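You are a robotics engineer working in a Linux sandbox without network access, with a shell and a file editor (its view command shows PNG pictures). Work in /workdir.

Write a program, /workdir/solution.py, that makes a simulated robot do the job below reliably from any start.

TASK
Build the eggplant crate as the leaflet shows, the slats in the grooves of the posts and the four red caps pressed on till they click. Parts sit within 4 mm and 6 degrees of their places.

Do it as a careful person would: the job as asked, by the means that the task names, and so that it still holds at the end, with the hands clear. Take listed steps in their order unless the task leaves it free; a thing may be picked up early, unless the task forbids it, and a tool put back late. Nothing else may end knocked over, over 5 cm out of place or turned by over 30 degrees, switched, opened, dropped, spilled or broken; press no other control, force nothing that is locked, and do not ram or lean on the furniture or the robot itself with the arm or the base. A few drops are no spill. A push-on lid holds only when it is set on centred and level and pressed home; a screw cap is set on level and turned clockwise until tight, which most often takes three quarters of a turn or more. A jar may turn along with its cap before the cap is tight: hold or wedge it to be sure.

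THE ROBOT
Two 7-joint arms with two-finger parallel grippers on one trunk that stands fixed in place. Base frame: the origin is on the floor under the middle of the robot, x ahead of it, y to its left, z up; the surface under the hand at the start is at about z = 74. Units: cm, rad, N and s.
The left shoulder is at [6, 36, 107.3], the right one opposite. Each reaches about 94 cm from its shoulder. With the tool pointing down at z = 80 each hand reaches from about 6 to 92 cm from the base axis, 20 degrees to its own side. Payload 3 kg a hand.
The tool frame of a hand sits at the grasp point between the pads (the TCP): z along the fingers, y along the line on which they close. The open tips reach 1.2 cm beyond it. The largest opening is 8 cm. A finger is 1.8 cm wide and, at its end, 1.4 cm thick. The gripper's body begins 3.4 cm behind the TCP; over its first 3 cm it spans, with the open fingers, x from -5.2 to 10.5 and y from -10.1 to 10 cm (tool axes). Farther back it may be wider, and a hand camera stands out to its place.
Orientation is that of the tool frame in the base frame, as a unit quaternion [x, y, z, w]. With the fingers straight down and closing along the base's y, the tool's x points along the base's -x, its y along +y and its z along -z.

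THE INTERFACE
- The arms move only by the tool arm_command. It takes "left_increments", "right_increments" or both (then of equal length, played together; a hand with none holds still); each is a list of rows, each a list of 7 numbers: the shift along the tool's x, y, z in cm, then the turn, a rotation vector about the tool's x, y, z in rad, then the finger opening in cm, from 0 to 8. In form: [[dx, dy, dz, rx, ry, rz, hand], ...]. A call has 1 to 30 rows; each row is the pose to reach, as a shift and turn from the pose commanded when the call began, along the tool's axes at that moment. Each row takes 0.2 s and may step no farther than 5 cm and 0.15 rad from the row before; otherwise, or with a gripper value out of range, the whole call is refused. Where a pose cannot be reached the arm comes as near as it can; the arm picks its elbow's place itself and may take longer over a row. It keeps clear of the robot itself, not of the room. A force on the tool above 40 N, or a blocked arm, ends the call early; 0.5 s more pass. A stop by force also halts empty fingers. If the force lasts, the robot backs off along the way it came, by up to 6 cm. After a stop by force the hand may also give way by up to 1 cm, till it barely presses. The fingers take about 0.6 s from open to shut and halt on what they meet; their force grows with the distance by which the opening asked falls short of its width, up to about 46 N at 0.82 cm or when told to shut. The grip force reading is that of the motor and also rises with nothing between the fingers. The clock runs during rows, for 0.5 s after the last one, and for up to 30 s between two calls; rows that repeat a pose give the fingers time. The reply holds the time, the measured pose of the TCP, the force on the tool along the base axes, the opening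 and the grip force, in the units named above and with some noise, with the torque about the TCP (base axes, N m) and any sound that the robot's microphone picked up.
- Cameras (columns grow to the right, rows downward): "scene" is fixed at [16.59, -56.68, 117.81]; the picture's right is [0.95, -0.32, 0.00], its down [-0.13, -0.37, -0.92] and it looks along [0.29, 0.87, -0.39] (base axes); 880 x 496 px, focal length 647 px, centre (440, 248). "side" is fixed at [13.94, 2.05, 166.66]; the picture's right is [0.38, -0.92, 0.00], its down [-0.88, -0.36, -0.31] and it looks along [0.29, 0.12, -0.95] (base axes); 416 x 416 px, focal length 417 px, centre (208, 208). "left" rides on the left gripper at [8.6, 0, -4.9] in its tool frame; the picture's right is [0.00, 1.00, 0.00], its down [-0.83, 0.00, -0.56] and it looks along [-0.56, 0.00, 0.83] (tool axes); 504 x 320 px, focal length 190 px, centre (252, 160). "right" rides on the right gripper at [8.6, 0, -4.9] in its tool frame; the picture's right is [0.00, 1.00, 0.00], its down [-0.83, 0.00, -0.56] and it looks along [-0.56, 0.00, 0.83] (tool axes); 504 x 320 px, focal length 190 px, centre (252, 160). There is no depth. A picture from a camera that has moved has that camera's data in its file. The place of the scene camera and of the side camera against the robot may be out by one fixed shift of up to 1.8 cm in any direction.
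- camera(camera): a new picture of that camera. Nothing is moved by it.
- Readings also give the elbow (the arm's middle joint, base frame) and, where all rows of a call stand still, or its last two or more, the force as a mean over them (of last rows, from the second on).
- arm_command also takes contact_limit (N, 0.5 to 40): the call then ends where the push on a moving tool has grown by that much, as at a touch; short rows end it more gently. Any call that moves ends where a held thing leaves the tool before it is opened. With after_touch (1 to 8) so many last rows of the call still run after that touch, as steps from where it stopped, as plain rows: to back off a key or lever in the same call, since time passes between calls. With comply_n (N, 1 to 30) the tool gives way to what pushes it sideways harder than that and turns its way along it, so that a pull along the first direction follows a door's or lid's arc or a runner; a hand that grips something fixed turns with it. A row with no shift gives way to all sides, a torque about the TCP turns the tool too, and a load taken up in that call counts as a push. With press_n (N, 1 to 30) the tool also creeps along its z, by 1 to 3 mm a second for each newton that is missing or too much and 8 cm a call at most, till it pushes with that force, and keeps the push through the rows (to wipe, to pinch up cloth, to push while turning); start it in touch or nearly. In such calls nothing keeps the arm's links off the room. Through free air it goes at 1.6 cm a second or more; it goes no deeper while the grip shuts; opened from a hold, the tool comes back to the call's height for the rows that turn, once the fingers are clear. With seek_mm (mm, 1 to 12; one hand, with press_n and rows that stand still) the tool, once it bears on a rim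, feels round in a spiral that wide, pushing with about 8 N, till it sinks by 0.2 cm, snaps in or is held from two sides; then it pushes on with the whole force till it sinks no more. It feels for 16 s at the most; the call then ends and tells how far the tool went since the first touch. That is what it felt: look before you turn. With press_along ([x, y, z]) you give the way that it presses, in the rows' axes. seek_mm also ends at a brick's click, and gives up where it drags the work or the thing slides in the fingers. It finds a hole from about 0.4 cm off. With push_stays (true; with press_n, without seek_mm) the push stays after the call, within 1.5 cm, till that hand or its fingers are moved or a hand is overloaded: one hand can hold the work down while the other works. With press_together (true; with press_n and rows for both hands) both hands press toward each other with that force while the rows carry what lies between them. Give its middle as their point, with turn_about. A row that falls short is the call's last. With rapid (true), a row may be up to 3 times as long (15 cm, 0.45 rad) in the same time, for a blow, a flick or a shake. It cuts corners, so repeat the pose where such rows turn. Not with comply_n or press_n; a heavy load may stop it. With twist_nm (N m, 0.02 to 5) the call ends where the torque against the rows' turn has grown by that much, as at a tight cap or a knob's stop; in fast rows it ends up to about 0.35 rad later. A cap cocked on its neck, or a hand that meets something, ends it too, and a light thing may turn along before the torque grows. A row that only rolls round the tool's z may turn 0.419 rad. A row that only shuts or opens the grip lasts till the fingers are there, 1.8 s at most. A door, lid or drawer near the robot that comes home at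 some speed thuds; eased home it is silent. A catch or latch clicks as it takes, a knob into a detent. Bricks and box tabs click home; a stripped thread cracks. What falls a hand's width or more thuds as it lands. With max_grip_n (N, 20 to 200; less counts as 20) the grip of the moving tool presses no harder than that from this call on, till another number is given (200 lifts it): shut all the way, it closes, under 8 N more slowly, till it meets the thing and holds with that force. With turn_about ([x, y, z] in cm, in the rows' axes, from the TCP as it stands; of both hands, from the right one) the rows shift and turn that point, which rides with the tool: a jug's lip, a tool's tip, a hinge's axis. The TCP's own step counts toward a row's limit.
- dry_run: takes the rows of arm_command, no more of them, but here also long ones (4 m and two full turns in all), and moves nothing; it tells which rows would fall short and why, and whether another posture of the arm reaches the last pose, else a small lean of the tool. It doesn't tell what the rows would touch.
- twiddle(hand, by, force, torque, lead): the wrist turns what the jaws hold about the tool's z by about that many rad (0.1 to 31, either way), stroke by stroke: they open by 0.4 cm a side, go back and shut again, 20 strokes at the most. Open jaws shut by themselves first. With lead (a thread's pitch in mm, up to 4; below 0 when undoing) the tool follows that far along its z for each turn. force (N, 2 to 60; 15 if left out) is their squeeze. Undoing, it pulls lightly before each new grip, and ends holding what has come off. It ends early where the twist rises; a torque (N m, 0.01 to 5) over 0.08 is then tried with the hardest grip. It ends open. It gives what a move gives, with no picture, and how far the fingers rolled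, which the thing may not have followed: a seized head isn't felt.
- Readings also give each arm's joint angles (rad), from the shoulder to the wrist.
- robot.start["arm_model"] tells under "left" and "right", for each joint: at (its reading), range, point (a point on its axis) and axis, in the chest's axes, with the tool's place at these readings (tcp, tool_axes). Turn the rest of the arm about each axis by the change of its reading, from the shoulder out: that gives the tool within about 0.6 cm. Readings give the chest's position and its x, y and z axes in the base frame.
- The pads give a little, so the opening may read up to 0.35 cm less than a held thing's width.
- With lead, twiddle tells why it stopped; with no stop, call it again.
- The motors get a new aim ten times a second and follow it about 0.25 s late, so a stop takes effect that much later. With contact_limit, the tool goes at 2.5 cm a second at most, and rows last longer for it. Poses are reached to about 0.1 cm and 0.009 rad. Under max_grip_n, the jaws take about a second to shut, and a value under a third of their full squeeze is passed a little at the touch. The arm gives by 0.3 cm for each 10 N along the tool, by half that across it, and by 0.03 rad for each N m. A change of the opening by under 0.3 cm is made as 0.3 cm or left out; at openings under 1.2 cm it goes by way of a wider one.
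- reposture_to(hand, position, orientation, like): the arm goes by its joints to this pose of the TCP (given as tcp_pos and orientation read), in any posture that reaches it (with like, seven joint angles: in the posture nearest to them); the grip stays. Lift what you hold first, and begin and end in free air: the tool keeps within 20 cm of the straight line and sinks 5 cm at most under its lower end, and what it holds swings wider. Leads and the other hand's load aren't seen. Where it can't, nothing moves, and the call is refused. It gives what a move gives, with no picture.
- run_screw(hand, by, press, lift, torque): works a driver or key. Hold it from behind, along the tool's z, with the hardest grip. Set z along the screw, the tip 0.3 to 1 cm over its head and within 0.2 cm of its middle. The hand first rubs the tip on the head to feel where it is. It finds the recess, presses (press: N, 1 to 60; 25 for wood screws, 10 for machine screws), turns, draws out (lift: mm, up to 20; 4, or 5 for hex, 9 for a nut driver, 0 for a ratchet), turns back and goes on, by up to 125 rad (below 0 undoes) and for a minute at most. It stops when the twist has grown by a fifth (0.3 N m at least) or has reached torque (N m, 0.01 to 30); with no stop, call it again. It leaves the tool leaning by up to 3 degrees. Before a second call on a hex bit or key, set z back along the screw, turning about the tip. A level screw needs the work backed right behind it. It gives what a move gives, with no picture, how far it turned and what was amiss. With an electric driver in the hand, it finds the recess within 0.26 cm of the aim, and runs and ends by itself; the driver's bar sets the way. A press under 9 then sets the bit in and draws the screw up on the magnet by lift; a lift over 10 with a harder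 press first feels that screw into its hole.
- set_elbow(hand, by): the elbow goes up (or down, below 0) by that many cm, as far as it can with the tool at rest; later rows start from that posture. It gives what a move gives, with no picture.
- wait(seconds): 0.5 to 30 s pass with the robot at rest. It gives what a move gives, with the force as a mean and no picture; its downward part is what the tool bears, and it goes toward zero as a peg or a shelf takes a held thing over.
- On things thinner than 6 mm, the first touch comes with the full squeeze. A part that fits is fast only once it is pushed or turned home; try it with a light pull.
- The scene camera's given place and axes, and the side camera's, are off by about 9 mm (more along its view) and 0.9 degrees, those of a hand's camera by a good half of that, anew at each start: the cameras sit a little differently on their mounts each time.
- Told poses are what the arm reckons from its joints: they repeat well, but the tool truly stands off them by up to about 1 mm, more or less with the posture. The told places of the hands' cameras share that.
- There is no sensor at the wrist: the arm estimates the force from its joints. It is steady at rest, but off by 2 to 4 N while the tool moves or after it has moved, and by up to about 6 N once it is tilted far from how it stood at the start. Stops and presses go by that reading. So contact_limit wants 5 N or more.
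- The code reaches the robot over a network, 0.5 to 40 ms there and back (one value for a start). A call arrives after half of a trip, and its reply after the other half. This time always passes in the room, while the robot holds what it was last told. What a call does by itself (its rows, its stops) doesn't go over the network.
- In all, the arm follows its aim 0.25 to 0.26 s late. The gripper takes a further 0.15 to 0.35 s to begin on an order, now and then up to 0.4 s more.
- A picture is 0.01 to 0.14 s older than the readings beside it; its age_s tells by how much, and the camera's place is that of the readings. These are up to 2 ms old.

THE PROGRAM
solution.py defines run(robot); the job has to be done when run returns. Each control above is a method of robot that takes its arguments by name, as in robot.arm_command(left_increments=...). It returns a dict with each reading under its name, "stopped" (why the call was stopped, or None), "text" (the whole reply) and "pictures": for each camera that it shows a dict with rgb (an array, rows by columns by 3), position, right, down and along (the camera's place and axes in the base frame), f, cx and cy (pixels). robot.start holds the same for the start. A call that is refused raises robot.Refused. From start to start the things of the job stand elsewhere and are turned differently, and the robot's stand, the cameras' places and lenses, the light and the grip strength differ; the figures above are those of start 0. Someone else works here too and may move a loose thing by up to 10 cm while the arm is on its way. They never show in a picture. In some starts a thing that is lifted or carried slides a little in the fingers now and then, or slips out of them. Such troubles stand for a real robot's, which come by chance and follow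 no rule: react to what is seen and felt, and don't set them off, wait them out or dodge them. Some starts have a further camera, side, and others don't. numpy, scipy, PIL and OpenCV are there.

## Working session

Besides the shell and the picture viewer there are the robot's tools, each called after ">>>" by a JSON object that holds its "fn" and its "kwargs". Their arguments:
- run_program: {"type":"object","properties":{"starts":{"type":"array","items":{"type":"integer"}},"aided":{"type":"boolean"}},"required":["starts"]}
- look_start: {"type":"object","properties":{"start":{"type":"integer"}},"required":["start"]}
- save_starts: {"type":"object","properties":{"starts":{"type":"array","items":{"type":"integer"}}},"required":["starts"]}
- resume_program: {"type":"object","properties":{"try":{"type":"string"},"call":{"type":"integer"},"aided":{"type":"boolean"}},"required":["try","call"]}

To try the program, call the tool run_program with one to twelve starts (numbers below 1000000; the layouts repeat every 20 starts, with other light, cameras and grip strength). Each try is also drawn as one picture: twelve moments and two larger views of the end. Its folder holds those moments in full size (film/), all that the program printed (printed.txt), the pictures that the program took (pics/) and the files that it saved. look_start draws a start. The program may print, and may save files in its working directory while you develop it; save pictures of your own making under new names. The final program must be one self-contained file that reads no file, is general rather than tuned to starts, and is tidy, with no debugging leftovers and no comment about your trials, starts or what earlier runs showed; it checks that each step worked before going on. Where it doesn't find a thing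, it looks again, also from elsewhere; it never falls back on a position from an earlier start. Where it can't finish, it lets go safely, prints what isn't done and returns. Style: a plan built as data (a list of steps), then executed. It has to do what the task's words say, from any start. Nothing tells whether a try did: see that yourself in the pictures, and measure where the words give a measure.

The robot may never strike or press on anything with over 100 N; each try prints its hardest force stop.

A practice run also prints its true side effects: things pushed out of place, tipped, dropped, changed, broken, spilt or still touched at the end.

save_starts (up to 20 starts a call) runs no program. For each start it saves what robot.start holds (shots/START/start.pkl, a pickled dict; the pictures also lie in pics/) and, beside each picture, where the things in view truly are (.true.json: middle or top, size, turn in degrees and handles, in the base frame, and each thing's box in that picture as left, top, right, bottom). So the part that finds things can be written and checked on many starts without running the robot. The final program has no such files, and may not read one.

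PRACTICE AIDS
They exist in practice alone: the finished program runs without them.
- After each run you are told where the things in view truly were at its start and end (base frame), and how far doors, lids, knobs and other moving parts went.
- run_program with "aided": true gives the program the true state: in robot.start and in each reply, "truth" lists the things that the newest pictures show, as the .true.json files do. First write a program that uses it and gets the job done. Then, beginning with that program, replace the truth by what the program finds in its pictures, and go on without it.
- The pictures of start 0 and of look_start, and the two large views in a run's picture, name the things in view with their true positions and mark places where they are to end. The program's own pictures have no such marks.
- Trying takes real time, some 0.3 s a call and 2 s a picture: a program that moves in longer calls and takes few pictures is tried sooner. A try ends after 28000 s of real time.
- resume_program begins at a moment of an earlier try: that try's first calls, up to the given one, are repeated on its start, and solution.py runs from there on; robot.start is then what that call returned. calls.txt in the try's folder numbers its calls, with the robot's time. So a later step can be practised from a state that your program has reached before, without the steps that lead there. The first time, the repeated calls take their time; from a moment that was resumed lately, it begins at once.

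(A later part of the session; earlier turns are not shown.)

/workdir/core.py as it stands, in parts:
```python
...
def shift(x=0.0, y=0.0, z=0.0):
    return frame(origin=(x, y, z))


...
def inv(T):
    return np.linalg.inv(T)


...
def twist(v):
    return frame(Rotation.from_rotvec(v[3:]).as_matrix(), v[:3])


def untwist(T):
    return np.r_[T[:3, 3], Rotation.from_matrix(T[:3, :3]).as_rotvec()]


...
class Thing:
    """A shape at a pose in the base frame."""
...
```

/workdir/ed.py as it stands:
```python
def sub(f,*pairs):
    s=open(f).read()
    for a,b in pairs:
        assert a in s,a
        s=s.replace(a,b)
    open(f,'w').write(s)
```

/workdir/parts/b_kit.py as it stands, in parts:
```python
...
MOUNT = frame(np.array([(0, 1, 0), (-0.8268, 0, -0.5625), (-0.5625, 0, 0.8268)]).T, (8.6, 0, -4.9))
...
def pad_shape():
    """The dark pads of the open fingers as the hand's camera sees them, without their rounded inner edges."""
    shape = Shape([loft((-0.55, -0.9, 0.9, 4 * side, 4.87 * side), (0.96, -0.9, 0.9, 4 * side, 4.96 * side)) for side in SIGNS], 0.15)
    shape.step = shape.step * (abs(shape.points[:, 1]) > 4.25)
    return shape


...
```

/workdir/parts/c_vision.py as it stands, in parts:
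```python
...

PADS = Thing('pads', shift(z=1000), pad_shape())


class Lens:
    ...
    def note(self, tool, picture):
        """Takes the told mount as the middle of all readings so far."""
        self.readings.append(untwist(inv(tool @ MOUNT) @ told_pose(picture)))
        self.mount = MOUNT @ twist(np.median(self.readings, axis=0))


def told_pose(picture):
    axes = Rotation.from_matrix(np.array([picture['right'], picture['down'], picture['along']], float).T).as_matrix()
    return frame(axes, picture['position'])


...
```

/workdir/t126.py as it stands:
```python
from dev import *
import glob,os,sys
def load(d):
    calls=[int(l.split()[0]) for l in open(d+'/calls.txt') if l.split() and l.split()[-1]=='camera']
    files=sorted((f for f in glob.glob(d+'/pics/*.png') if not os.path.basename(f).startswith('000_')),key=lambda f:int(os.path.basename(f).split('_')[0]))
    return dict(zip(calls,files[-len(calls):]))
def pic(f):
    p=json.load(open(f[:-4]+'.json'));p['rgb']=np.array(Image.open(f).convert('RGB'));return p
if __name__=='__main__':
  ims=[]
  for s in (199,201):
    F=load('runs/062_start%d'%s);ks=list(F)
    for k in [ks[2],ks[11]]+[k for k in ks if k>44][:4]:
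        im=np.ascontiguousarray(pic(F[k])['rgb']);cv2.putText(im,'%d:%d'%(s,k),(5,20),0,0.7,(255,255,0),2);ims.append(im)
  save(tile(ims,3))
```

View /workdir/v/a.png

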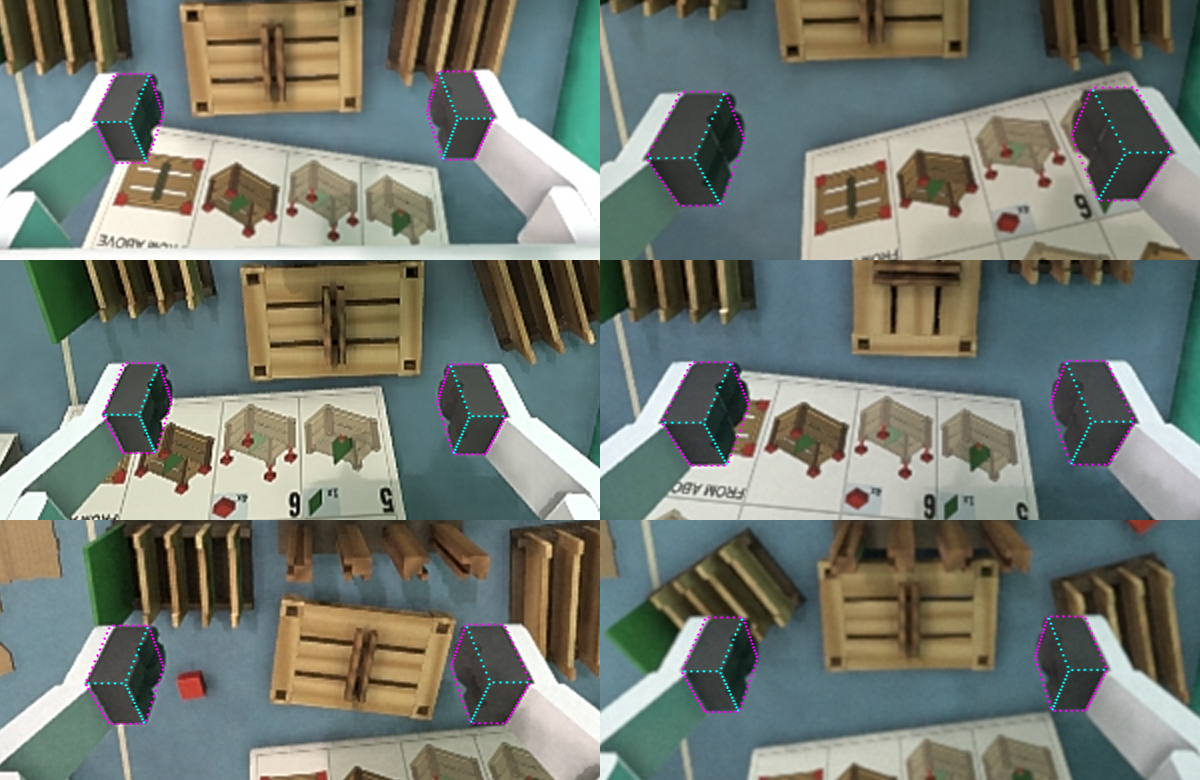

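```bash
cd /workdir; cat > e1.py <<'E'
from ed import sub
sub('parts/c_vision.py',
('''        """Takes the told mount as the middle of all readings so far."""
        self.readings.append(untwist(inv(tool @ MOUNT) @ told_pose(picture)))
        self.mount = MOUNT @ twist(np.median(self.readings, axis=0))
''','''        """Takes the told mount from the readings so far, where these differ from MOUNT by more than their noise."""
        self.readings.append(untwist(inv(tool @ MOUNT) @ told_pose(picture)))
        offset = np.median(self.readings, axis=0)
        self.mount = MOUNT @ twist(offset * (abs(offset) > READING_NOISE))
'''),
('''PADS = Thing('pads', shift(z=1000), pad_shape())
''','''PADS = Thing('pads', shift(z=1000), pad_shape())
READING_NOISE = (0.08, 0.08, 0.08, 0.004, 0.004, 0.004)     # cm and rad
'''))
E
python e1.py; python build.py; cat runs/062_start203/printed.txt; tail -3 runs/062_start203/calls.txt; python -c "
from t126 import load
print(list(load('runs/062_start203'))[-40:])"; sed -n 330,520p parts/g_job.py
```

```text
Mishap: the long slat slipped out of the fingers
Mishap: no long slat can be brought to its place
Mishap: no long slat can be brought to its place
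Mishap: no long slat can be brought to its place
Mishap: no long slat can be brought to its place
Mishap: no long slat can be brought to its place
Mishap: no long slat can be brought to its place
Mishap: no long slat can be brought to its place
Mishap: no long slat can be brought to its place
Mishap: no long slat can be brought to its place
Mishap: no long slat can be brought to its place
Not done: long slat, long slat, short slat, short slat, divider, cap, cap, cap, cap
944 1845.0 s camera
945 1859.2 s dry_run
946 1864.3 s arm_command
[754, 763, 766, 769, 772, 775, 784, 787, 790, 797, 806, 815, 818, 821, 824, 827, 830, 837, 840, 847, 854, 857, 860, 863, 866, 869, 872, 875, 882, 893, 901, 910, 913, 916, 919, 922, 925, 928, 935, 944]
    def find_wedged(self, views):
        """A slat whose end has missed its groove pushes its posts apart. It counts as loose."""
        for seat in SEATS:
            slat = self.seated.get(seat.name)
            if slat and seat.kind.endswith('slat') and not self.pinned(slat):
                posts = [self.seated[name] for name in seat.posts]
                tops, feet = [self.top_of(views, post) for post in posts], [post.pose[:3, 3] for post in posts]
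                if np.linalg.norm(np.subtract(*tops)) > np.linalg.norm(np.subtract(*feet)) + 0.55:
                    self.note_loose(slat)

    def still_there(self, views, part):
        """How well the views bear out that a part is where it was."""
        before, middle, seated = part.pose, shift(*part.shape.middle), part in self.seated.values()
        leans = (0, -10, 10) if self.base.get(part) in self.homes else (0,)
        poses = leanings(part.kind, before) if seated else [before @ turn('x', lean) for lean in leans]
        share = self.best_of(views, [part], poses, FREE) * (not (seated and is_askew(part)))
        distance, angle = apart(before @ middle, part.pose @ middle)
        part.pose = before
        return share * (distance < 0.35 and angle < 6 and not (part.kind == 'cap' and is_reversed(views, part, self.things())))

    def drop_absent(self, views):
        """Measures floor and racks anew, and forgets the parts that aren't where they were."""
        for kind in ('floor', *RACKS):
            self.locate(views, self.fixtures[kind])
        near_crate = []
        for part in sorted(self.parts, key=lambda part: -part.pose[2, 3]):
            if part is self.right.load or self.pinned(part):
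                continue
            share, enough = self.still_there(views, part), 0.62
            if part in self.seated.values() and share < 0.7:
                near_crate = near_crate or self.views_of(self.left, self.fixtures['floor'].middle + 3 * UP, 25)
                share, enough = self.still_there(near_crate or views, part), 0.55
            if share < enough:
                self.forget(part)

    def note_seated(self, views, part, seat):
        self.base[part], in_crate = self.fixtures[seat.base], seat in SEATS
        if in_crate:
            self.seated[seat.name] = part
        pose = min((self.seat_pose(seat) @ twirl for twirl in seat.turns), key=lambda pose: apart(pose, part.pose)[1])
        poses = [pose] if part.kind == 'post' else [self.seat_pose(seat) @ stance for stance in seat.stances]
        self.best_of(views, [part], poses, IN_SOCKET if in_crate else IN_RACK)

    def note_loose(self, part):
        loose = [part, *self.resting_on(part)]
        self.base = {other: base for other, base in self.base.items() if other not in loose}
        self.seated = {name: other for name, other in self.seated.items() if other not in loose}

    def forget(self, part):
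        self.parts.remove(part)
        self.note_loose(part)

    def search(self, views):
        """Searches the views for the missing parts; if there are several, each once more with the others in their places."""
        wanted = [Thing(kind, np.eye(4)) for kind in self.missing()]
        for part in wanted * min(len(wanted), 2):
            poses = [part.pose] if part in self.parts else []
            self.parts = [other for other in self.parts if other is not part]
            poses += self.vacancies(part) + poses_along(edge_cloud(views, self.things(), KIT[part.kind][1]), part.kind, self.things())
            poses += [cap.pose for cap in self.unknown_caps(views)] if part.kind == 'cap' else []
            if poses and self.best_of(views, [part], poses, LOOSE, (4, 3, 2, 2)) > 0.55 and self.orient(views, part) > 0.68:
                self.parts.append(part)
                if part.kind == 'cap':
                    self.settle(views, part)

    def vacancies(self, part, within=np.inf):
        """The poses of the empty seats in the crate that the part could be in, as far as they are this near to it."""
        seats = [seat for seat in SEATS if seat.kind == part.kind and self.is_open(seat)]
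        poses = [pose for seat in seats for pose in leanings(part.kind, self.seat_pose(seat))]
        return [pose for pose in poses if np.linalg.norm(apply(pose, part.shape.middle) - part.middle) < within
                and overlap(part.shape, pose, self.things([part])) < 0.4]

    def orient(self, views, part):
        """Tries the ways in which a part could lie that look nearly the same. Gives how well the views bear it out."""
        share = self.best_of(views, [part], [part.pose @ twirl for twirl in MISTAKABLE[part.kind]], LOOSE, (3, 3, 2))
        if part.kind == 'cap' and is_reversed(views, part, self.things()):
            self.best_of(views, [part], [part.pose @ turns_of('cap', (0,), (180,))[0]], FREE)
        return share

    def could_lie(self, part):
        """Whether a part rests on something other than the leaflet, and doesn't reach into anything."""
        gap = -depth_in(self.things([part, self.fixtures['leaflet']]), apply(part.pose, part.shape.points)).max()
        return gap < 1.0 and overlap(part.shape, part.pose, self.things([part])) < 0.4

    def inspect(self, part):
        """Measures a stray part from near by; it may turn out to have fallen into a seat."""
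        views = self.views_of(self.left, part.middle, 19)
        self.best_of(views, [part], [part.pose] + self.vacancies(part, 2), LOOSE, (4, 3, 2), 6)
        if self.orient(views, part) < 0.62:
            self.forget(part)
            return
        for seat in SEATS + rack_seats(part.kind):
            if part.kind != 'cap' and self.is_open(seat) and self.sits_in(part, seat):
                self.note_seated(views, part, seat)


# ------------------------------------------------------------------ the job

Choice = namedtuple('Choice', 'cost part grip seat twirl', defaults=(np.inf, None, None, None, None))


class Job(Scene):
    def __init__(self, robot):
        super().__init__(robot)
        self.misses = []            # tool poses at which taking or setting has failed of late
        self.firm = True            # whether the left hand's load sits square in the fingers

    # ---- choosing

    def failed_before(self, tool):
        """What speaks against a tool pose at or near which things have failed; after twice it isn't tried again."""
        times = sum(np.exp(-distance / 3 - angle / 15) for distance, angle in (apart(tool, T) for T in self.misses))
        return 8 * times if times < 1.5 else np.inf

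    def destination(self, part, grip, seats, relief, limit=np.inf):
        """The best of the seats for a part that is held in this way."""
        best, yaw, corners = Choice(limit), coordinates(part.pose @ grip.tool)[3], hand_shape(round(grip.width + 1.2, 1)).corners
        for seat in [seat for seat in seats if seat.cost < limit and (grip.firm or not seat.base)]:
            pose = self.seat_pose(seat)
            for twirl in seat.turns:
                put = pose @ twirl @ grip.tool
                possible = seat.cost < best.cost and (corners @ put[2, :3]).min() + put[2, 3] + seat.may_fall > TABLE + 0.2
                cost = seat.cost + strain(self.left, put, seat.entry + HOVER) + self.failed_before(put) if possible else np.inf
                if cost < best.cost:
                    cost += abs(wrap(coordinates(put)[3] - yaw)) / 180 + seat.release(relief, put, grip.width + 1.2)[0]
                if cost < best.cost:
                    best = Choice(cost, part, grip, seat, twirl)
        return best

    def choose(self, parts, seats, any_grip=False):
        """The best way to take one of the parts and bring it to one of the seats."""
        best = Choice()
        for part in parts:
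            relief = self.relief(part)
            burden = 10 * relief.buries(part)
            for grip in loose_grips(part, self.relief()) if any_grip else GRIPS[part.kind]:
                if burden + grip.cost >= best.cost:
                    break
                take = part.pose @ grip.approach
                cost, held = burden + grip.cost + tightness(relief, apply(take, hand_skin(grip.opening))), take @ inv(grip.tool)
                if part in self.base and lean_of(held) > 7.5:
                    cost += tightness(relief, apply(righted(held) @ grip.tool, hand_skin(grip.width))) / 3 if lean_of(held) < 13 else np.inf
                if cost < best.cost and part.shape.depth(apply(grip.tool, BODY_SKIN)).max() < -0.4:
                    cost += strain(self.left, take, 7, 14) + self.failed_before(take)
                    choice = self.destination(part, grip, seats, relief, best.cost - cost) if cost < best.cost else Choice()
                    if choice.part:
                        best = choice._replace(cost=cost + choice.cost)
        return best

    def spare_seats(self, part):
        """Where a part can be put for the time being."""
        relief, seats = self.relief(part), []
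        for seat in rack_seats(part.kind):
            points = apply(self.seat_pose(seat), part.shape.points)
            if self.relief(part, self.fixtures[seat.base]).rise(points, 0.5) < 0 and not (part in self.base and self.sits_in(part, seat)):
                seats.append(seat)
        if part.kind in ('long slat', 'short slat', 'divider') and not self.right.load:
            seats += [Vice(part.kind, roll) for roll in (-90, -60, -120, -30)]
        for spot in [*relief.free_spots(part.shape.radius + 0.5, self.edge)] or relief.free_spots(3, self.edge, 6):
            for seat in table_seats(part.kind, spot):
                points = apply(seat.pose, part.shape.points)
                if part.kind == 'post':
                    again = seat.pose @ tool_pose(0, 0, 8.0, 0, -45)
                    seat.cost += min(tightness(relief, apply(raised(again, 0.6), hand_skin(3.7))) + strain(self.left, again), 12)
                if relief.rise(points, 0.25) < 0.1 and relief.wall_gap(points) > 0.25 and points[:, 0].min() > self.edge - 1:
                    seats.append(seat)
        return seats

    def ways_round(self, start, goal):
        """Two short ways (lists of x, y) from pose to pose that lead round the crate's front rather than over or behind it."""
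        floor, ways = self.fixtures['floor'].pose, []
        behind = 0, 4 * np.sign(apply(inv(floor), self.fixtures['leaflet'].middle)[1])
        corners = [apply(floor, (a * 15, b * 12, 0)) for a, b in CORNERS]
        for stops in itertools.chain(*(itertools.permutations(corners, count) for count in range(3))):
            ends = apply(inv(floor), [start[:3, 3], *stops, goal[:3, 3]])[:, :2]
            legs = [np.linspace(a, b, 30)[:, None] - behind for a, b in zip(ends, ends[1:])]
            over = [(abs(leg) < np.add(CORNER, [(-1, 3), (2, 6)])).all(2).sum(1).mean() for leg in legs]
            ways.append((np.linalg.norm(np.diff(ends, axis=0), axis=1) @ (1 + 2 * np.array(over)), [stop[:2] for stop in stops]))
        return [stops for _, stops in sorted(ways, key=lambda way: way[0])[:2]]

    # ---- taking and setting parts

    def grasp(self, thing, grip):
        """Looks at the thing from just over it and shuts the fingers on it. Gives its pose in the tool frame."""
        arm = self.left
        self.right.retrace()
        self.misses.append(thing.pose @ grip.approach)
        arm.travel(raised(thing.pose @ grip.approach, 5), self.relief(), grip.opening, onward=5)
        views, before = [arm.look()], thing.pose
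        if thing.kind in RACKS:
            self.track(views, thing)
```

View /workdir/runs/062_start203/film.png

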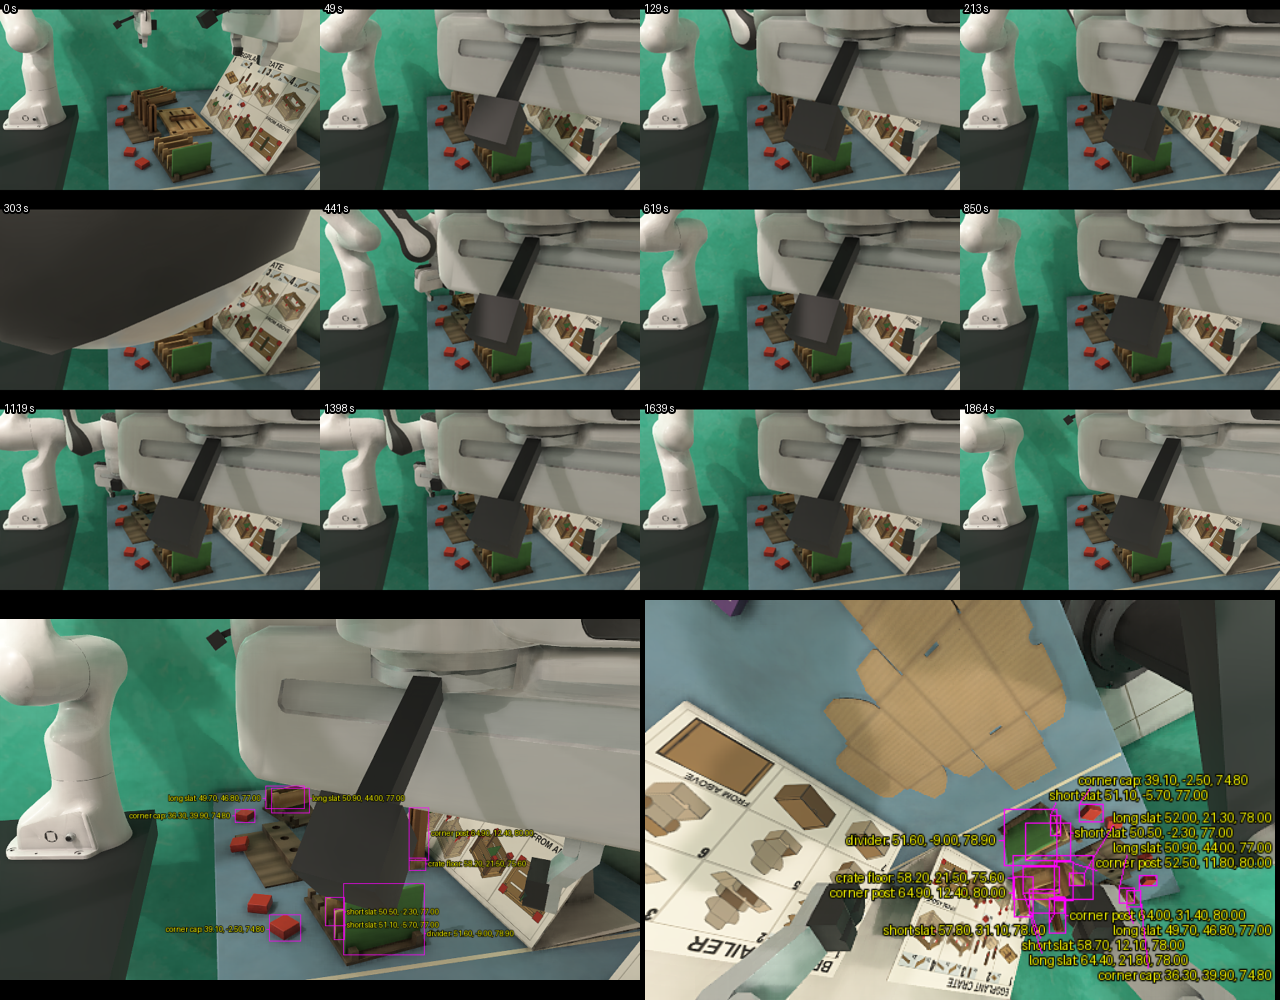

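```bash
cd /workdir; python -c "
from t126 import load
F=load('runs/062_start203');print([(k,'l' if 'left' in f else 'r') for k,f in F.items() if 170<k<420])"; cat poses.py | head -30; cat rawtile.py; sed -n 520,760p parts/g_job.py
```

```text
[(171, 'l'), (174, 'l'), (177, 'l'), (180, 'l'), (183, 'l'), (186, 'l'), (193, 'l'), (196, 'l'), (203, 'l'), (214, 'l'), (217, 'l'), (220, 'l'), (223, 'l'), (226, 'l'), (229, 'l'), (232, 'l'), (235, 'l'), (238, 'l'), (246, 'l'), (249, 'l'), (252, 'l'), (255, 'l'), (258, 'l'), (261, 'l'), (268, 'l'), (271, 'l'), (274, 'l'), (281, 'l'), (287, 'l'), (290, 'l'), (293, 'l'), (296, 'l'), (304, 'l'), (307, 'l'), (310, 'l'), (313, 'l'), (316, 'l'), (319, 'l'), (326, 'l'), (329, 'l'), (332, 'l'), (339, 'l'), (344, 'l'), (347, 'l'), (350, 'l'), (353, 'l'), (356, 'l'), (363, 'l'), (364, 'r'), (374, 'l'), (388, 'l'), (389, 'r'), (394, 'l'), (395, 'r'), (400, 'l'), (403, 'l'), (406, 'l'), (409, 'l'), (412, 'l'), (415, 'l'), (418, 'l')]
"""poses.py RUN_start from to: the left tool's pose at each picture of a clean run"""
import sys,glob,json,numpy as np,core as c
d='runs/'+sys.argv[1];a,b=map(int,sys.argv[2:4])
for f in sorted(glob.glob(d+'/pics/*.json'),key=lambda f:int(f.split('/')[-1].split('_')[0])):
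    k=int(f.split('/')[-1].split('_')[0])
    if a<=k<=b and '.true' not in f:
        j=json.load(open(f));T=c.frame(np.array([j['right'],j['down'],j['along']]).T,j['position'])@c.inv(c.MOUNT)
        print(k,f.split('_')[-1][0],np.round(c.coordinates(T)).astype(int).tolist(),end='; ')
"""rawtile.py RUN calls [crop] [zoom] [cols]: tiles a clean run's own pictures by call number"""
import sys,glob,os,cv2,numpy as np
d=glob.glob('runs/'+sys.argv[1]+'*')[0]
calls=[int(l.split()[0]) for l in open(d+'/calls.txt') if l.split() and l.split()[-1]=='camera']
files=sorted((f for f in glob.glob(d+'/pics/*.png') if not os.path.basename(f).startswith('000_')),key=lambda f:int(os.path.basename(f).split('_')[0]))
F=dict(zip(calls,files[-len(calls):]));ims=[]
crop=eval(sys.argv[3]) if len(sys.argv)>3 else None;z=float(sys.argv[4]) if len(sys.argv)>4 else 1.3;cols=int(sys.argv[5]) if len(sys.argv)>5 else 2
for k in map(int,sys.argv[2].split(',')):
    im=cv2.imread(F[k])
    if crop: im=im[crop[1]:crop[3],crop[0]:crop[2]]
    im=cv2.resize(im,None,fx=z,fy=z,interpolation=cv2.INTER_CUBIC);cv2.putText(im,str(k),(5,20),0,0.7,(0,255,255),2);ims.append(im)
ims+=[ims[0]*0]*(-len(ims)%cols)
cv2.imwrite('v/a.png',np.vstack([np.hstack(ims[k:k+cols]) for k in range(0,len(ims),cols)]))
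            self.track(views, thing)
        elif thing in self.base:
            self.track(views, self.base[thing])
            self.refine(views, thing)
        elif self.astray(thing):
            self.best_of(views, [thing], [before], STILL)
        else:
            self.best_of(views, [thing], [before], ON_TABLE, (4, 4, 3, 2), 12)
        if thing is not self.right.load and support(views, [thing], self.things())[0] < 0.48:
            thing.pose = before
            raise Trouble(f'the {thing.kind} is not where it was')
        goal = arm.true_to(thing.pose @ grip.approach)
        above, lowest = raised(goal, 3), raised(goal, -0.5 * grip.shallow)
        if not arm.move(line(arm.aim, above, 1.0) + [above] + line(above, lowest, 0.5), contact_limit=8):
            if not grip.shallow or arm.pose[2, 3] > goal[2, 3] + 0.15:
                raise Trouble(f'the fingers met something beside the {thing.kind}')
            arm.go(raised(arm.aim, 0.06))
        error = untwist(inv(arm.pose) @ thing.pose @ grip.approach)
        arm.grip(0)
        if arm.width < 0.45 or (grip.firm and abs(arm.width - grip.width) > 0.35):
            arm.grip(grip.opening)
            raise Trouble(f'the fingers missed the {thing.kind}')
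        self.misses.pop()
        return twist(error * (1, 0, 1, 0, 1, 0)) @ inv(grip.tool)

    def take(self, part, grip):
        """Lifts a part, and sets it down again if it is jammed so that the crate or a rack comes along."""
        arm, spot = self.left, apply(part.pose @ grip.tool, [(0, 0, 0)]) * (1, 1, 0) + (0, 0, TABLE + 0.3)
        tipped = part in self.base and lean_of(part.pose) > 7.5
        under = [rack for rack in self.homes if (tipped or self.astray(part)) and depth_in([rack], spot)[0] > 0]
        under = [] if self.right.load else under + [self.fixtures['floor']] * int(self.in_crate(part))
        arm.hold = self.grasp(part, grip)
        arm.load, self.firm, self.unsure = part, grip.firm, self.unsure or self.astray(part)
        self.note_loose(part)
        if self.right.load:
            self.right.load = None
            self.right.grip(2.6)
            self.right.go(VICE @ shift(z=-12), 2.0)
            self.right.trail = [PARKED]
            self.right.retrace()
        if tipped:
            arm.go(righted(arm.aim @ arm.hold) @ inv(arm.hold), 0.2)
        start = arm.aim
        arm.go(raised(start, 2.5), 0.6)
        if not all(self.stands_flat(fixture) for fixture in under):
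            arm.go(start, 0.3, contact_limit=8)
            self.misses.append(start)
            self.let_go()
            raise Trouble(f'the {part.kind} is jammed')

    def let_go(self):
        """Opens the left hand and draws it up, at first along the faces of its fingers."""
        arm = self.left
        arm.load = None
        arm.grip(min(round(arm.width, 1) + 1.2, 8))
        clear = shift(*3 * unit(UP - arm.aim[2, 1] * arm.aim[:3, 1])) @ arm.aim
        arm.move(line(arm.aim, clear, 1.5) + line(clear, raised(clear, 3), 1.5))

    def line_up(self, seat, twirl):
        """Brings the load over its seat and measures both, once more if it has turned in the fingers. Gives the tool's goal."""
        arm, base = self.left, self.fixtures[seat.base or 'floor']
        for _ in range(3):
            hold = arm.hold
            over = raised(self.seat_pose(seat) @ twirl @ inv(hold), seat.entry + HOVER)
            ways = self.ways_round(arm.aim, over) if seat.kind != 'post' else ()
            arm.travel(over, self.relief(), ways=ways, onward=seat.entry + HOVER - seat.may_fall)
            self.watch()
            own = arm.look()
            if seat.base:
                self.track([own], base)
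            side = self.side_view(base) if seat.base else self.right.look()
            if seat.posts:
                self.measure_posts([own, side], [self.seated[name] for name in seat.posts])
            self.measure_load(own, side, self.firm)
            if apart(hold, arm.hold)[1] < 6:
                return self.seat_pose(seat) @ twirl @ inv(arm.hold)
            self.right.retrace()
        raise Trouble(f'the {seat.kind} does not stay put in the fingers')

    def lower_into(self, seat, twirl):
        """Lowers the load into its seat. False if it stuck on the way, and has been lifted off again."""
        arm, put = self.left, self.line_up(seat, twirl)
        relief, opening = self.relief(), round(arm.width + 1.2, 1)
        height = seat.release(relief, put, opening)[1]
        if seat in SEATS and relief.rise(apply(raised(put, height), hand_skin(opening)), 0.125) > 0.15:
            raise Trouble(f'the hand has no room to set the {seat.kind} in')
        way = max(seat.ways_in(self.seat_pose(seat), put), key=lambda way: (arm.ease(way[0]), arm.gap_to_other(way[:1], 0)))
        way = [raised(T, max(put[2, 3] + height - T[2, 3], 0)) for T in way]
        arm.go(arm.true_to(way[0]), 0.5)
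        *way, goal = (arm.true_to(T) for T in [*way, raised(put, height)])
        poses = line(arm.aim, way[0]) + [T for a, b in zip(way, way[1:]) for T in line(a, b, 0.15)] + line(way[-1], goal, 0.5)
        arm.move(poses, contact_limit=9)

        def stuck():
            return seat.base and not arm.clicked and arm.pose[2, 3] - goal[2, 3] > (0.55 if seat.kind == 'cap' else 0.4)

        if stuck() and seat.kind in ('post', 'cap'):
            arm.move([arm.aim], press_n=12, seek_mm=3, press_along=arm.downward)
        if not stuck():
            return True
        arm.go(raised(way[0], 4), 0.5)
        self.measure_load(arm.look(), self.side_view(self.fixtures[seat.base]), self.firm)
        self.right.retrace()
        self.unsure = True
        return False

    def press_home(self):
        """Presses the held cap down, harder by steps, till it clicks."""
        arm = self.left
        if not arm.clicked:
            arm.move([arm.aim] * 10, press_n=30, press_along=arm.downward)
        if not arm.clicked:
            arm.go(raised(arm.aim, -0.6), 0.04, contact_limit=6)
        if not arm.clicked:
            arm.go(raised(arm.aim, -0.6), 0.2)
        return arm.clicked

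    def set_in(self, seat, twirl):
        """Puts the load in the seat, and checks that it stays there. A post that was set in from the side is looked at from above."""
        arm, part = self.left, self.left.load
        if not any(self.lower_into(seat, twirl) for _ in range(3)):
            raise Trouble(f'the {seat.kind} does not go in')
        if seat.kind == 'cap' and seat.base and not self.press_home():
            raise Trouble('the cap did not click')
        self.let_go()
        part.pose = self.seat_pose(seat) @ twirl
        if not seat.base or (part.kind == 'post' and lean_of(arm.pose) < 155):
            self.unsure = True
            return
        views = [arm.look()]
        if part.kind != 'cap':
            self.track(views, self.fixtures[seat.base])
            views.append(self.side_view(self.fixtures[seat.base]))
            share = self.best_of(views, [part], [pose @ twirl for pose in leanings(part.kind, self.seat_pose(seat))], FREE)
            if share < 0.6 or (seat in SEATS and not self.sits_in(part, seat)):
                raise Trouble(f'the {seat.kind} does not sit right')
        self.note_seated(views, part, seat)

    def hand_over(self, seat, twirl):
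        """Gives the load to the right hand, which turns it on edge."""
        left, right, part = self.left, self.right, self.left.load
        right.retrace()
        left.travel(seat.pose @ twirl @ inv(left.hold), self.relief(), ways=self.ways_round(left.aim, seat.pose))
        right.go(seat.tool @ shift(z=-12))
        self.measure_load(left.look(), right.look(), self.firm)
        left.go(left.true_to(seat.pose @ twirl @ inv(left.hold)), 1.0)
        right.go(seat.tool @ shift(z=-4), 2.0, opening=2.6)
        if not right.go(right.true_to(seat.tool), 0.5, contact_limit=8):
            raise Trouble(f'the right hand met the {part.kind}')
        right.grip(0)
        if abs(right.width - 0.7) > 0.3:
            right.grip(2.6)
            raise Trouble(f'the right hand missed the {part.kind}')
        right.load, right.hold = part, inv(seat.tool) @ seat.pose @ twirl
        self.let_go()
        right.go(VICE)

    def bring(self, choice):
        """Carries out a choice. False if there is none."""
        if not choice.part:
            return False
        if not self.left.load:
            self.take(choice.part, choice.grip)
        try:
            (self.hand_over if isinstance(choice.seat, Vice) else self.set_in)(choice.seat, choice.twirl)
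        finally:
            if self.left.load:
                self.misses.append(self.seat_pose(choice.seat) @ choice.twirl @ choice.grip.tool)
        return True

    # ---- making room

    def slide(self, thing, goals):
        """Slides a rack over the table, or the divider along its slot, to the first of the goals for which the hand has room."""
        arm, moved = self.left, self.with_riders(thing) if thing.kind in RACKS else [thing]
        here, there = self.relief(*[thing][thing.kind in RACKS:]), self.relief(*moved)

        def cost(grip, pose, relief):
            return tightness(relief, apply(pose @ grip.tool, hand_skin(grip.opening))) + strain(arm, pose @ grip.tool, 10)

        def passes(grip, goal):
            return all(tightness(there, apply(T, hand_skin(grip.width))) < np.inf for T in line(thing.pose @ grip.tool, goal @ grip.tool, 1.0))

        grips = [(grip.cost + cost(grip, thing.pose, here) + self.failed_before(thing.pose @ grip.tool), grip) for grip in GRIPS[thing.kind]]
        grips = [(first, grip) for first, grip in grips if first < np.inf]
        for goal in goals if grips else ():
            options = sorted(((first + cost(grip, goal, there), grip) for first, grip in grips), key=lambda option: option[0])
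            grip = next((grip for total, grip in options if total < np.inf and passes(grip, goal)), None)
            if grip:
                step = inv(thing.pose) @ goal
                hold = self.grasp(thing, grip)
                arm.go(arm.true_to(thing.pose @ step @ inv(hold)), 0.4, contact_limit=15)
                Group(moved, RIGID).move_to(arm.pose @ hold)
                self.unsure |= moved != self.with_contents(thing)
                self.let_go()
                self.track([arm.look()], self.base.get(thing, thing))
                return True
        return False

    def shift_divider(self, parts, seat, limit):
        """Slides the divider half out of its slot, for it stands in the hand's way to the short slats."""
        rack = self.fixtures['short rack']
        for divider in [part for part in self.with_contents(rack) if part.kind == 'divider' and seat.kind == 'short slat']:
            start, relief, options = divider.pose, self.relief(rack, divider), []
            for x in (-4.6, 4.6):
                divider.pose = start @ shift(*(inv(start) @ rack.pose @ (x, 0, 0, 1))[:1])
                if relief.rise(apply(divider.pose, divider.shape.points), 0.5) < 0:
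                    costs = [self.choose([part], [seat]).cost for part in parts]
                    options += [(np.minimum(costs, 20).sum(), divider.pose)] * int(min(costs) < limit - 1)
            divider.pose = start
            return self.slide(divider, [goal for _, goal in sorted(options, key=lambda option: option[0])])
        return False

    def rack_goals(self, rack, *without):
        """The poses to which a rack can slide, the nearest first."""
        relief, foot, options = self.relief(*self.with_riders(rack), *without), rack.shape.points + 0.2 * UP, []
        for x, y, yaw in itertools.product(range(-6, 7, 2), range(-7, 8), (0, -10, 10, -20, 20)):
            way = [shift(k * x, k * y) @ rack.pose @ turn('z', k * yaw) for k in (0.35, 0.7, 1)]
            if all(relief.rise(points, 0.5) < 0 < relief.wall_gap(points) - 0.5 and self.on_table(points) for points in (apply(T, foot) for T in way)):
                options.append((np.hypot(x, y) + 0.12 * abs(yaw), way[-1]))
        return [goal for _, goal in sorted(options, key=lambda option: option[0])]

    def pull_away(self, part):
        """Slides a slat rack away from a part that lies near it or, if the part lies on it, from what bars the way there."""
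        outline = cKDTree(apply(part.pose, part.shape.points)[:, :2])
        for rack in self.homes:
            def gap(pose):
                return min(outline.query(apply(pose, rack.shape.points)[:, :2])[0].min(), 7)
            if part in self.with_riders(rack):
                return self.shift_rack(rack, {part: loose_grips(part, Relief(self.with_riders(rack), self.wall))[:30]})
            goals = [goal for goal in self.rack_goals(rack, part) if gap(goal) > gap(rack.pose) + 2] if gap(rack.pose) < 5 else []
            if self.slide(rack, sorted(goals, key=lambda goal: -gap(goal))):
                self.unsure = True
                return True
        return False

    def shift_rack(self, rack, grips):
        """Slides the rack a little, to where the hand has room to take more of some parts on it. grips: those for each part."""
        relief = self.relief(*self.with_riders(rack))

        def within_reach(goal):
```

```bash
cd /workdir; python rawtile.py 062_start203 155,163,171,174,177,180,183,186,193 None 1.0 3 2>&1 | tail -1 || true; python -c "
from t126 import load
F=load('runs/062_start203');print([(k,'l' if 'left' in f else 'r') for k,f in F.items() if 90<k<172])"; sed -n 760,930p parts/g_job.py
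```

```text
KeyError: 155
[(101, 'l'), (102, 'r'), (107, 'l'), (108, 'r'), (112, 'l'), (121, 'l'), (122, 'r'), (127, 'l'), (128, 'r'), (133, 'l'), (141, 'l'), (142, 'r'), (148, 'l'), (149, 'r'), (153, 'l'), (159, 'l'), (162, 'l'), (171, 'l')]
        def within_reach(goal):
            def roomy(part, grip):
                tool = goal @ inv(rack.pose) @ part.pose @ grip.approach
                return tightness(relief, apply(tool, hand_skin(grip.opening))) == 0 and self.left.ease(tool) > 0.2
            return sum(any(roomy(part, grip) for grip in grips[part]) for part in grips)

        goals, now = self.rack_goals(rack), within_reach(rack.pose)
        counts = sorted({len(grips), now + 1}, reverse=True)
        return self.slide(rack, (goal for count in counts if count > now for goal in goals if within_reach(goal) >= count))

    def drag(self, part, margin, flat=True):
        """Drags a part under the fingertips, this far clear of other things, till there is room to take it: lying flat, or as it is."""
        arm, relief, alone, after = self.left, self.relief(part), Relief([part], self.wall), lying(part) if flat else part
        points, hand, yaw = apply(part.pose, part.shape.points), hand_skin(0), heading(part)
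        grips = loose_grips(after, Relief([after], self.wall))
        takes = [grip for grip in grips if grip.firm][:40:3] if flat else grips[:300:5]

        @lru_cache(maxsize=None)
        def clear(x, y):
            there = points + (x, y, 0)
            return self.on_table(there + (3 * (x > 0.5), 0, 0)) and relief.rise(there, margin if np.hypot(x, y) > 3 else 0) < 0.25

        @lru_cache(maxsize=None)
        def roomy(x, y):
            there = shift(x, y) @ after.pose
            return (not flat or relief.rise(apply(there, part.shape.points), 0.5) < 0.1) and any(
                arm.ease(there @ grip.approach) > 0.6 and tightness(relief, apply(there @ grip.approach, hand_skin(grip.opening + 1))) == 0
                for grip in takes)

        for headroom, touch in itertools.product((14, 6), touches(part, alone)) if shortest_way(yaw, clear, roomy) else ():
            def passable(x, y):
                return clear(x, y) and strain(arm, shift(x, y) @ touch, 6) + tightness(relief, apply(shift(x, y) @ touch, hand)) < np.inf
            free = strain(arm, touch, 6, headroom) + tightness(relief, apply(touch, hand)) + self.failed_before(touch) < np.inf
            way = free and shortest_way(yaw, passable, roomy)
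            if way:
                self.misses.append(touch)
                arm.travel(raised(touch, 3), self.relief(), 0, onward=3)
                if not arm.go(raised(touch, -1.5), 0.4, contact_limit=7):
                    arm.move([T @ arm.aim for T in way], press_n=10, press_along=arm.downward)
                    part.pose = shift(*(arm.pose - touch)[:2, 3]) @ part.pose
                self.unsure = True
                return True
        return False

    def unbuild(self, stray):
        """Takes one of the parts of the crate that bar the hand's way to a stray part back to its rack."""
        def within_reach(without):
            return any(strain(self.left, stray.pose @ grip.approach, 7, 14) < np.inf for grip in loose_grips(stray, self.relief(*without)))

        capped = [('post', *name[1:]) for name in self.seated if name[0] == 'cap']
        slatted = [post for seat in SEATS if seat.name in self.seated for post in seat.posts]
        removable = [self.seated[seat.name] for seat in SEATS if seat.name in self.seated and not set(seat.posts) & set(capped)
                     and not (seat.name in slatted and capped)]
        if within_reach([]) or not within_reach(removable):
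            return False
        for part in list(removable):
            others = [other for other in removable if other is not part]
            removable = others if within_reach(others) else removable
        held = [seat for seat in SEATS if self.seated.get(seat.name) in removable][-1]
        part = self.seated[[held, *self.upon(held)][-1].name]
        return self.bring(self.choose([part], [seat for seat in self.spare_seats(part) if seat.base]))

    # ---- the steps

    def fetch(self, parts, seat):
        """Takes one of some awkwardly placed parts to the seat, back to its rack, or a step nearer to that."""
        def seats(part):
            barred = any(self.astray(other) and self.in_crate(other) for other in self.parts if other is not part)
            return [seat] * (part.kind == seat.kind and not barred) + self.spare_seats(part)

        return any(self.bring(self.choose([part], seats(part), any_grip=True)) for part in parts)

    def free(self, part):
        """Does one thing toward making room to take a stray part."""
        return self.drag(part, 0.5) or self.unbuild(part) or self.pull_away(part) or self.drag(part, 0) or self.drag(part, 0, flat=False)

    def advance(self, seat):
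        """Does one thing toward filling the seat: first of all it sees to the stray parts. False if nothing can be done."""
        strays = [part for part in self.parts if self.astray(part) and (part.kind != 'cap' or seat.kind == 'cap' or self.in_crate(part))]
        strays.sort(key=lambda part: (part.kind == 'post' and lean_of(part.pose) < 10, -part.middle[2]))
        if any(self.fetch([part], seat) or self.free(part) for part in strays):
            return True
        if any(self.in_crate(part) for part in strays):
            return False
        parts = [part for part in self.parts if part.kind == seat.kind and part not in self.seated.values() and not self.astray(part)]
        choice = self.choose(parts, [seat])
        if choice.cost > 7 and parts and seat.kind.endswith('slat'):
            easy = dict.fromkeys(parts, [grip for grip in GRIPS[seat.kind] if grip.cost < 0.6])
            if self.shift_divider(parts, seat, choice.cost) or self.shift_rack(self.base[parts[0]], easy):
                return True
        return self.bring(choice) or self.fetch(parts, seat) or any(self.free(part) for part in parts if part not in self.base)

    def fit_part(self, seat):
        """Fills the seat, and before it any earlier one that has been emptied again."""
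        if seat.name in self.seated:
            return
        for _ in range(14):
            if self.unsure and not self.right.load:
                self.take_stock()
            empty = [other for other in SEATS[:SEATS.index(seat) + 1] if other.name not in self.seated]
            if not empty:
                self.misses = []
                return
            if not self.advance(empty[0]):
                break
        self.misses = []
        raise Trouble(f'no {empty[0].kind} can be brought to its place')

    def restore_racks(self):
        for rack, home in self.homes.items():
            distance, angle = apart(rack.pose, home)
            if distance > 2.5 or angle > 15:
                goals = [(np.dot(apart(goal, home), (1, 0.2)), goal) for goal in self.rack_goals(rack)]
                self.slide(rack, [goal for off, goal in sorted(goals, key=lambda option: option[0]) if off < distance + 0.2 * angle - 1])

    def check_divider(self):
        """Looks into the crate once more, for the divider may have tipped while the caps were pressed on."""
        floor, divider = self.fixtures['floor'], self.seated['divider', ]
        self.right.retrace()
        views = self.views_of(self.left, floor.middle + 3 * UP, 22, ALL_ROUND[:3])
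        self.track(views, floor)
        if self.still_there(views, divider) < 0.55:
            self.note_loose(divider)
            raise Trouble('the divider does not stand upright')

    def clear_hands(self):
        self.right.retrace()
        self.left.travel(tool_pose(42, 25, 106), self.relief(), 8)

    def recover(self):
        """After a mishap: puts down what the left hand still holds, and looks at everything again."""
        arm, part = self.left, self.left.load
        if part:
            arm.go(raised(arm.aim, 3), 1.0)
            self.right.retrace()
            grip = Grip(inv(arm.hold), np.eye(4), arm.width, arm.width + 1.2, 0, self.firm)
            seats = [seat for seat in self.spare_seats(part) if not (self.firm and isinstance(seat, Vice))]
            if not self.bring(self.destination(part, grip, seats, self.relief())):
                raise Trouble(f'there is no place to put the {part.kind}')
        if self.surveyed:
            self.take_stock()

    def give_up(self):
        """Sets down what the hands hold where they are, and tells what isn't done."""
        for arm in (self.left, self.right):
            with suppress(Trouble):
                if arm.load:
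                    arm.go(raised(arm.aim, TABLE - arm.aim[2, 3]), 0.5, contact_limit=7)
                    arm.load = None
                    arm.grip(min(arm.width + 1.2, 8))
                    arm.go(raised(arm.aim, 12), 1.5)
        with suppress(Trouble):
            self.clear_hands()
        print('Not done:', ', '.join(seat.kind for seat in SEATS if seat.name not in self.seated) or 'clearing the hands')


def run(robot):
    job, mishaps, most_seated = Job(robot), 0, 0
    while mishaps < MAX_MISHAPS:
        try:
            if mishaps:
                job.recover()
            for name, *arguments in PLAN:
                getattr(job, name)(*arguments)
            return
        except (Trouble, robot.Refused) as trouble:
            print('Mishap:', trouble)
            mishaps = 1 if len(job.seated) > most_seated else mishaps + 1
            most_seated = max(most_seated, len(job.seated))
    job.give_up()
```

```bash
cd /workdir; python rawtile.py 062_start203 162,171,174,177,180,183,186,193,196,203,214,217 None 1.0 3; python poses.py 062_start203 1 10 >/dev/null; sed -n 150,172p runs/062_start203/calls.txt | tr '\n' ';'
```

```text
150 325.4 s arm_command;151 325.5 s dry_run;152 329.1 s arm_command;153 329.1 s camera;154 332.6 s arm_command;155 334.5 s arm_command;156 337.7 s arm_command;157 339.6 s arm_command;158 341.8 s arm_command;159 341.8 s camera;160 347.2 s dry_run;161 351.6 s arm_command;162 351.6 s camera;163 355.1 s arm_command;164 357.0 s arm_command;165 359.0 s arm_command;166 359.1 s dry_run;167 360.7 s arm_command;168 362.7 s arm_command;169 362.9 s dry_run;170 365.6 s arm_command;171 365.6 s camera;172 365.9 s dry_run;
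```

View /workdir/v/a.png

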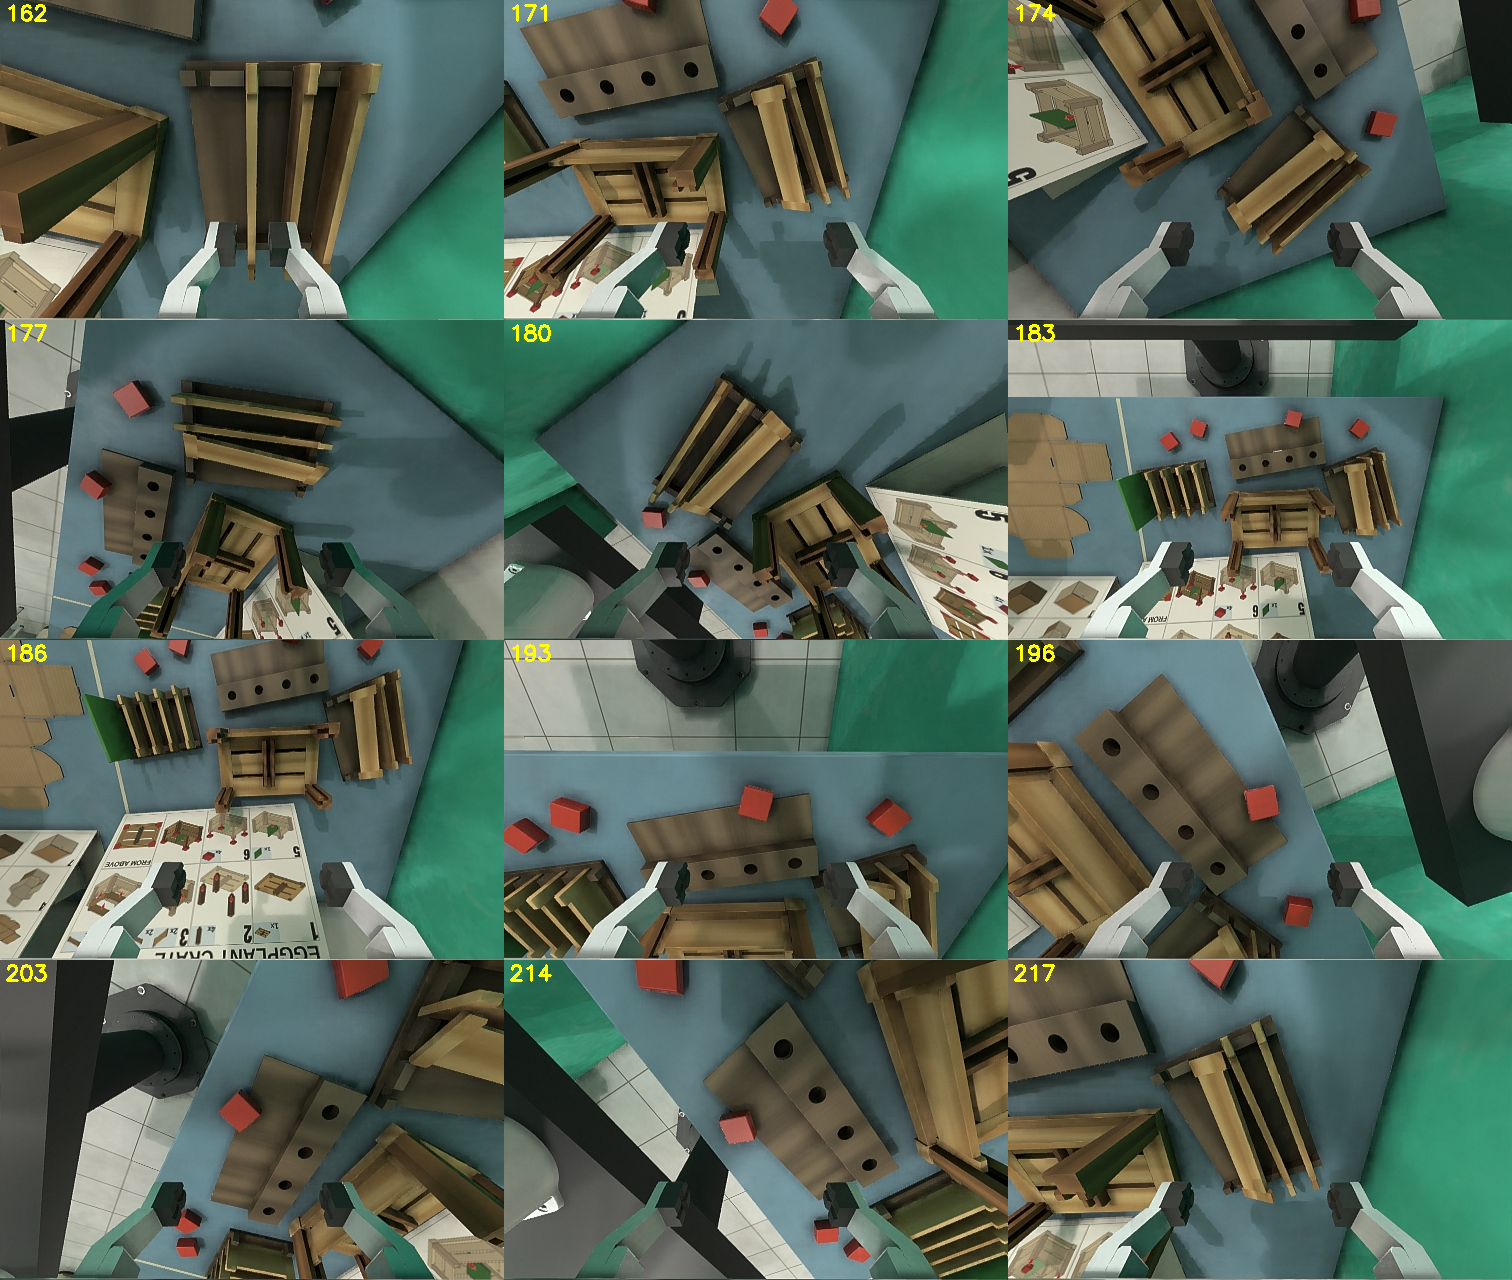

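```bash
cd /workdir; python -c "
from t126 import load
F=load('runs/062_start203');print([(k,'l' if 'left' in f else 'r') for k,f in F.items() if 410<k<700])"; python - <<'E'
import json,glob
for f in glob.glob('/workdir/shots/203/pics/*.true.json'):
    for t in json.load(open(f))['things']:
        if 'long' in t['name']: print(t['name'],t['centre'],t['yaw'])
    break
E
python poses.py 062_start203 1 3 ; ls runs/062_start203 runs/062_start203/film
```

```text
[(412, 'l'), (415, 'l'), (418, 'l'), (427, 'l'), (430, 'l'), (437, 'l'), (440, 'l'), (448, 'l'), (449, 'r'), (455, 'l'), (456, 'r'), (464, 'l'), (473, 'l'), (474, 'r'), (480, 'l'), (481, 'r'), (485, 'l'), (493, 'l'), (494, 'r'), (500, 'l'), (501, 'r'), (506, 'l'), (509, 'l'), (512, 'l'), (515, 'l'), (518, 'l'), (521, 'l'), (530, 'l'), (533, 'l'), (536, 'l'), (543, 'l'), (556, 'l'), (559, 'l'), (562, 'l'), (565, 'l'), (568, 'l'), (571, 'l'), (574, 'l'), (581, 'l'), (584, 'l'), (593, 'l'), (603, 'l'), (606, 'l'), (609, 'l'), (612, 'l'), (615, 'l'), (618, 'l'), (621, 'l'), (628, 'l'), (631, 'l'), (642, 'l'), (650, 'l'), (659, 'l'), (662, 'l'), (665, 'l'), (668, 'l'), (671, 'l'), (680, 'l'), (683, 'l'), (686, 'l'), (693, 'l')]
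long slat [49.4, 50.7, 77.0] 23.0
long slat [50.7, 47.6, 77.0] 23.0
long slat [52.1, 44.5, 77.0] 23.0
long slat [53.4, 41.4, 77.0] 23.0
3 l [44, 18, 110, 0, 0, 20]; runs/062_start203:
calls.txt
film
film.png
pics
printed.txt
solution.py

runs/062_start203/film:
00_0s.png
01_49s.png
02_129s.png
03_213s.png
04_303s.png
05_441s.png
06_619s.png
07_850s.png
08_1119s.png
09_1398s.png
10_1639s.png
11_1864s.png
```

```bash
cd /workdir; python rawtile.py 062_start203 363,374,400,403,406,409,412,415,418,427,430,437 None 1.0 3; cp v/a.png v/b.png; python rawtile.py 062_start203 506,509,512,515,530,533,536,543,556,559,562,565 None 1.0 3
```

```text
(no output)
```

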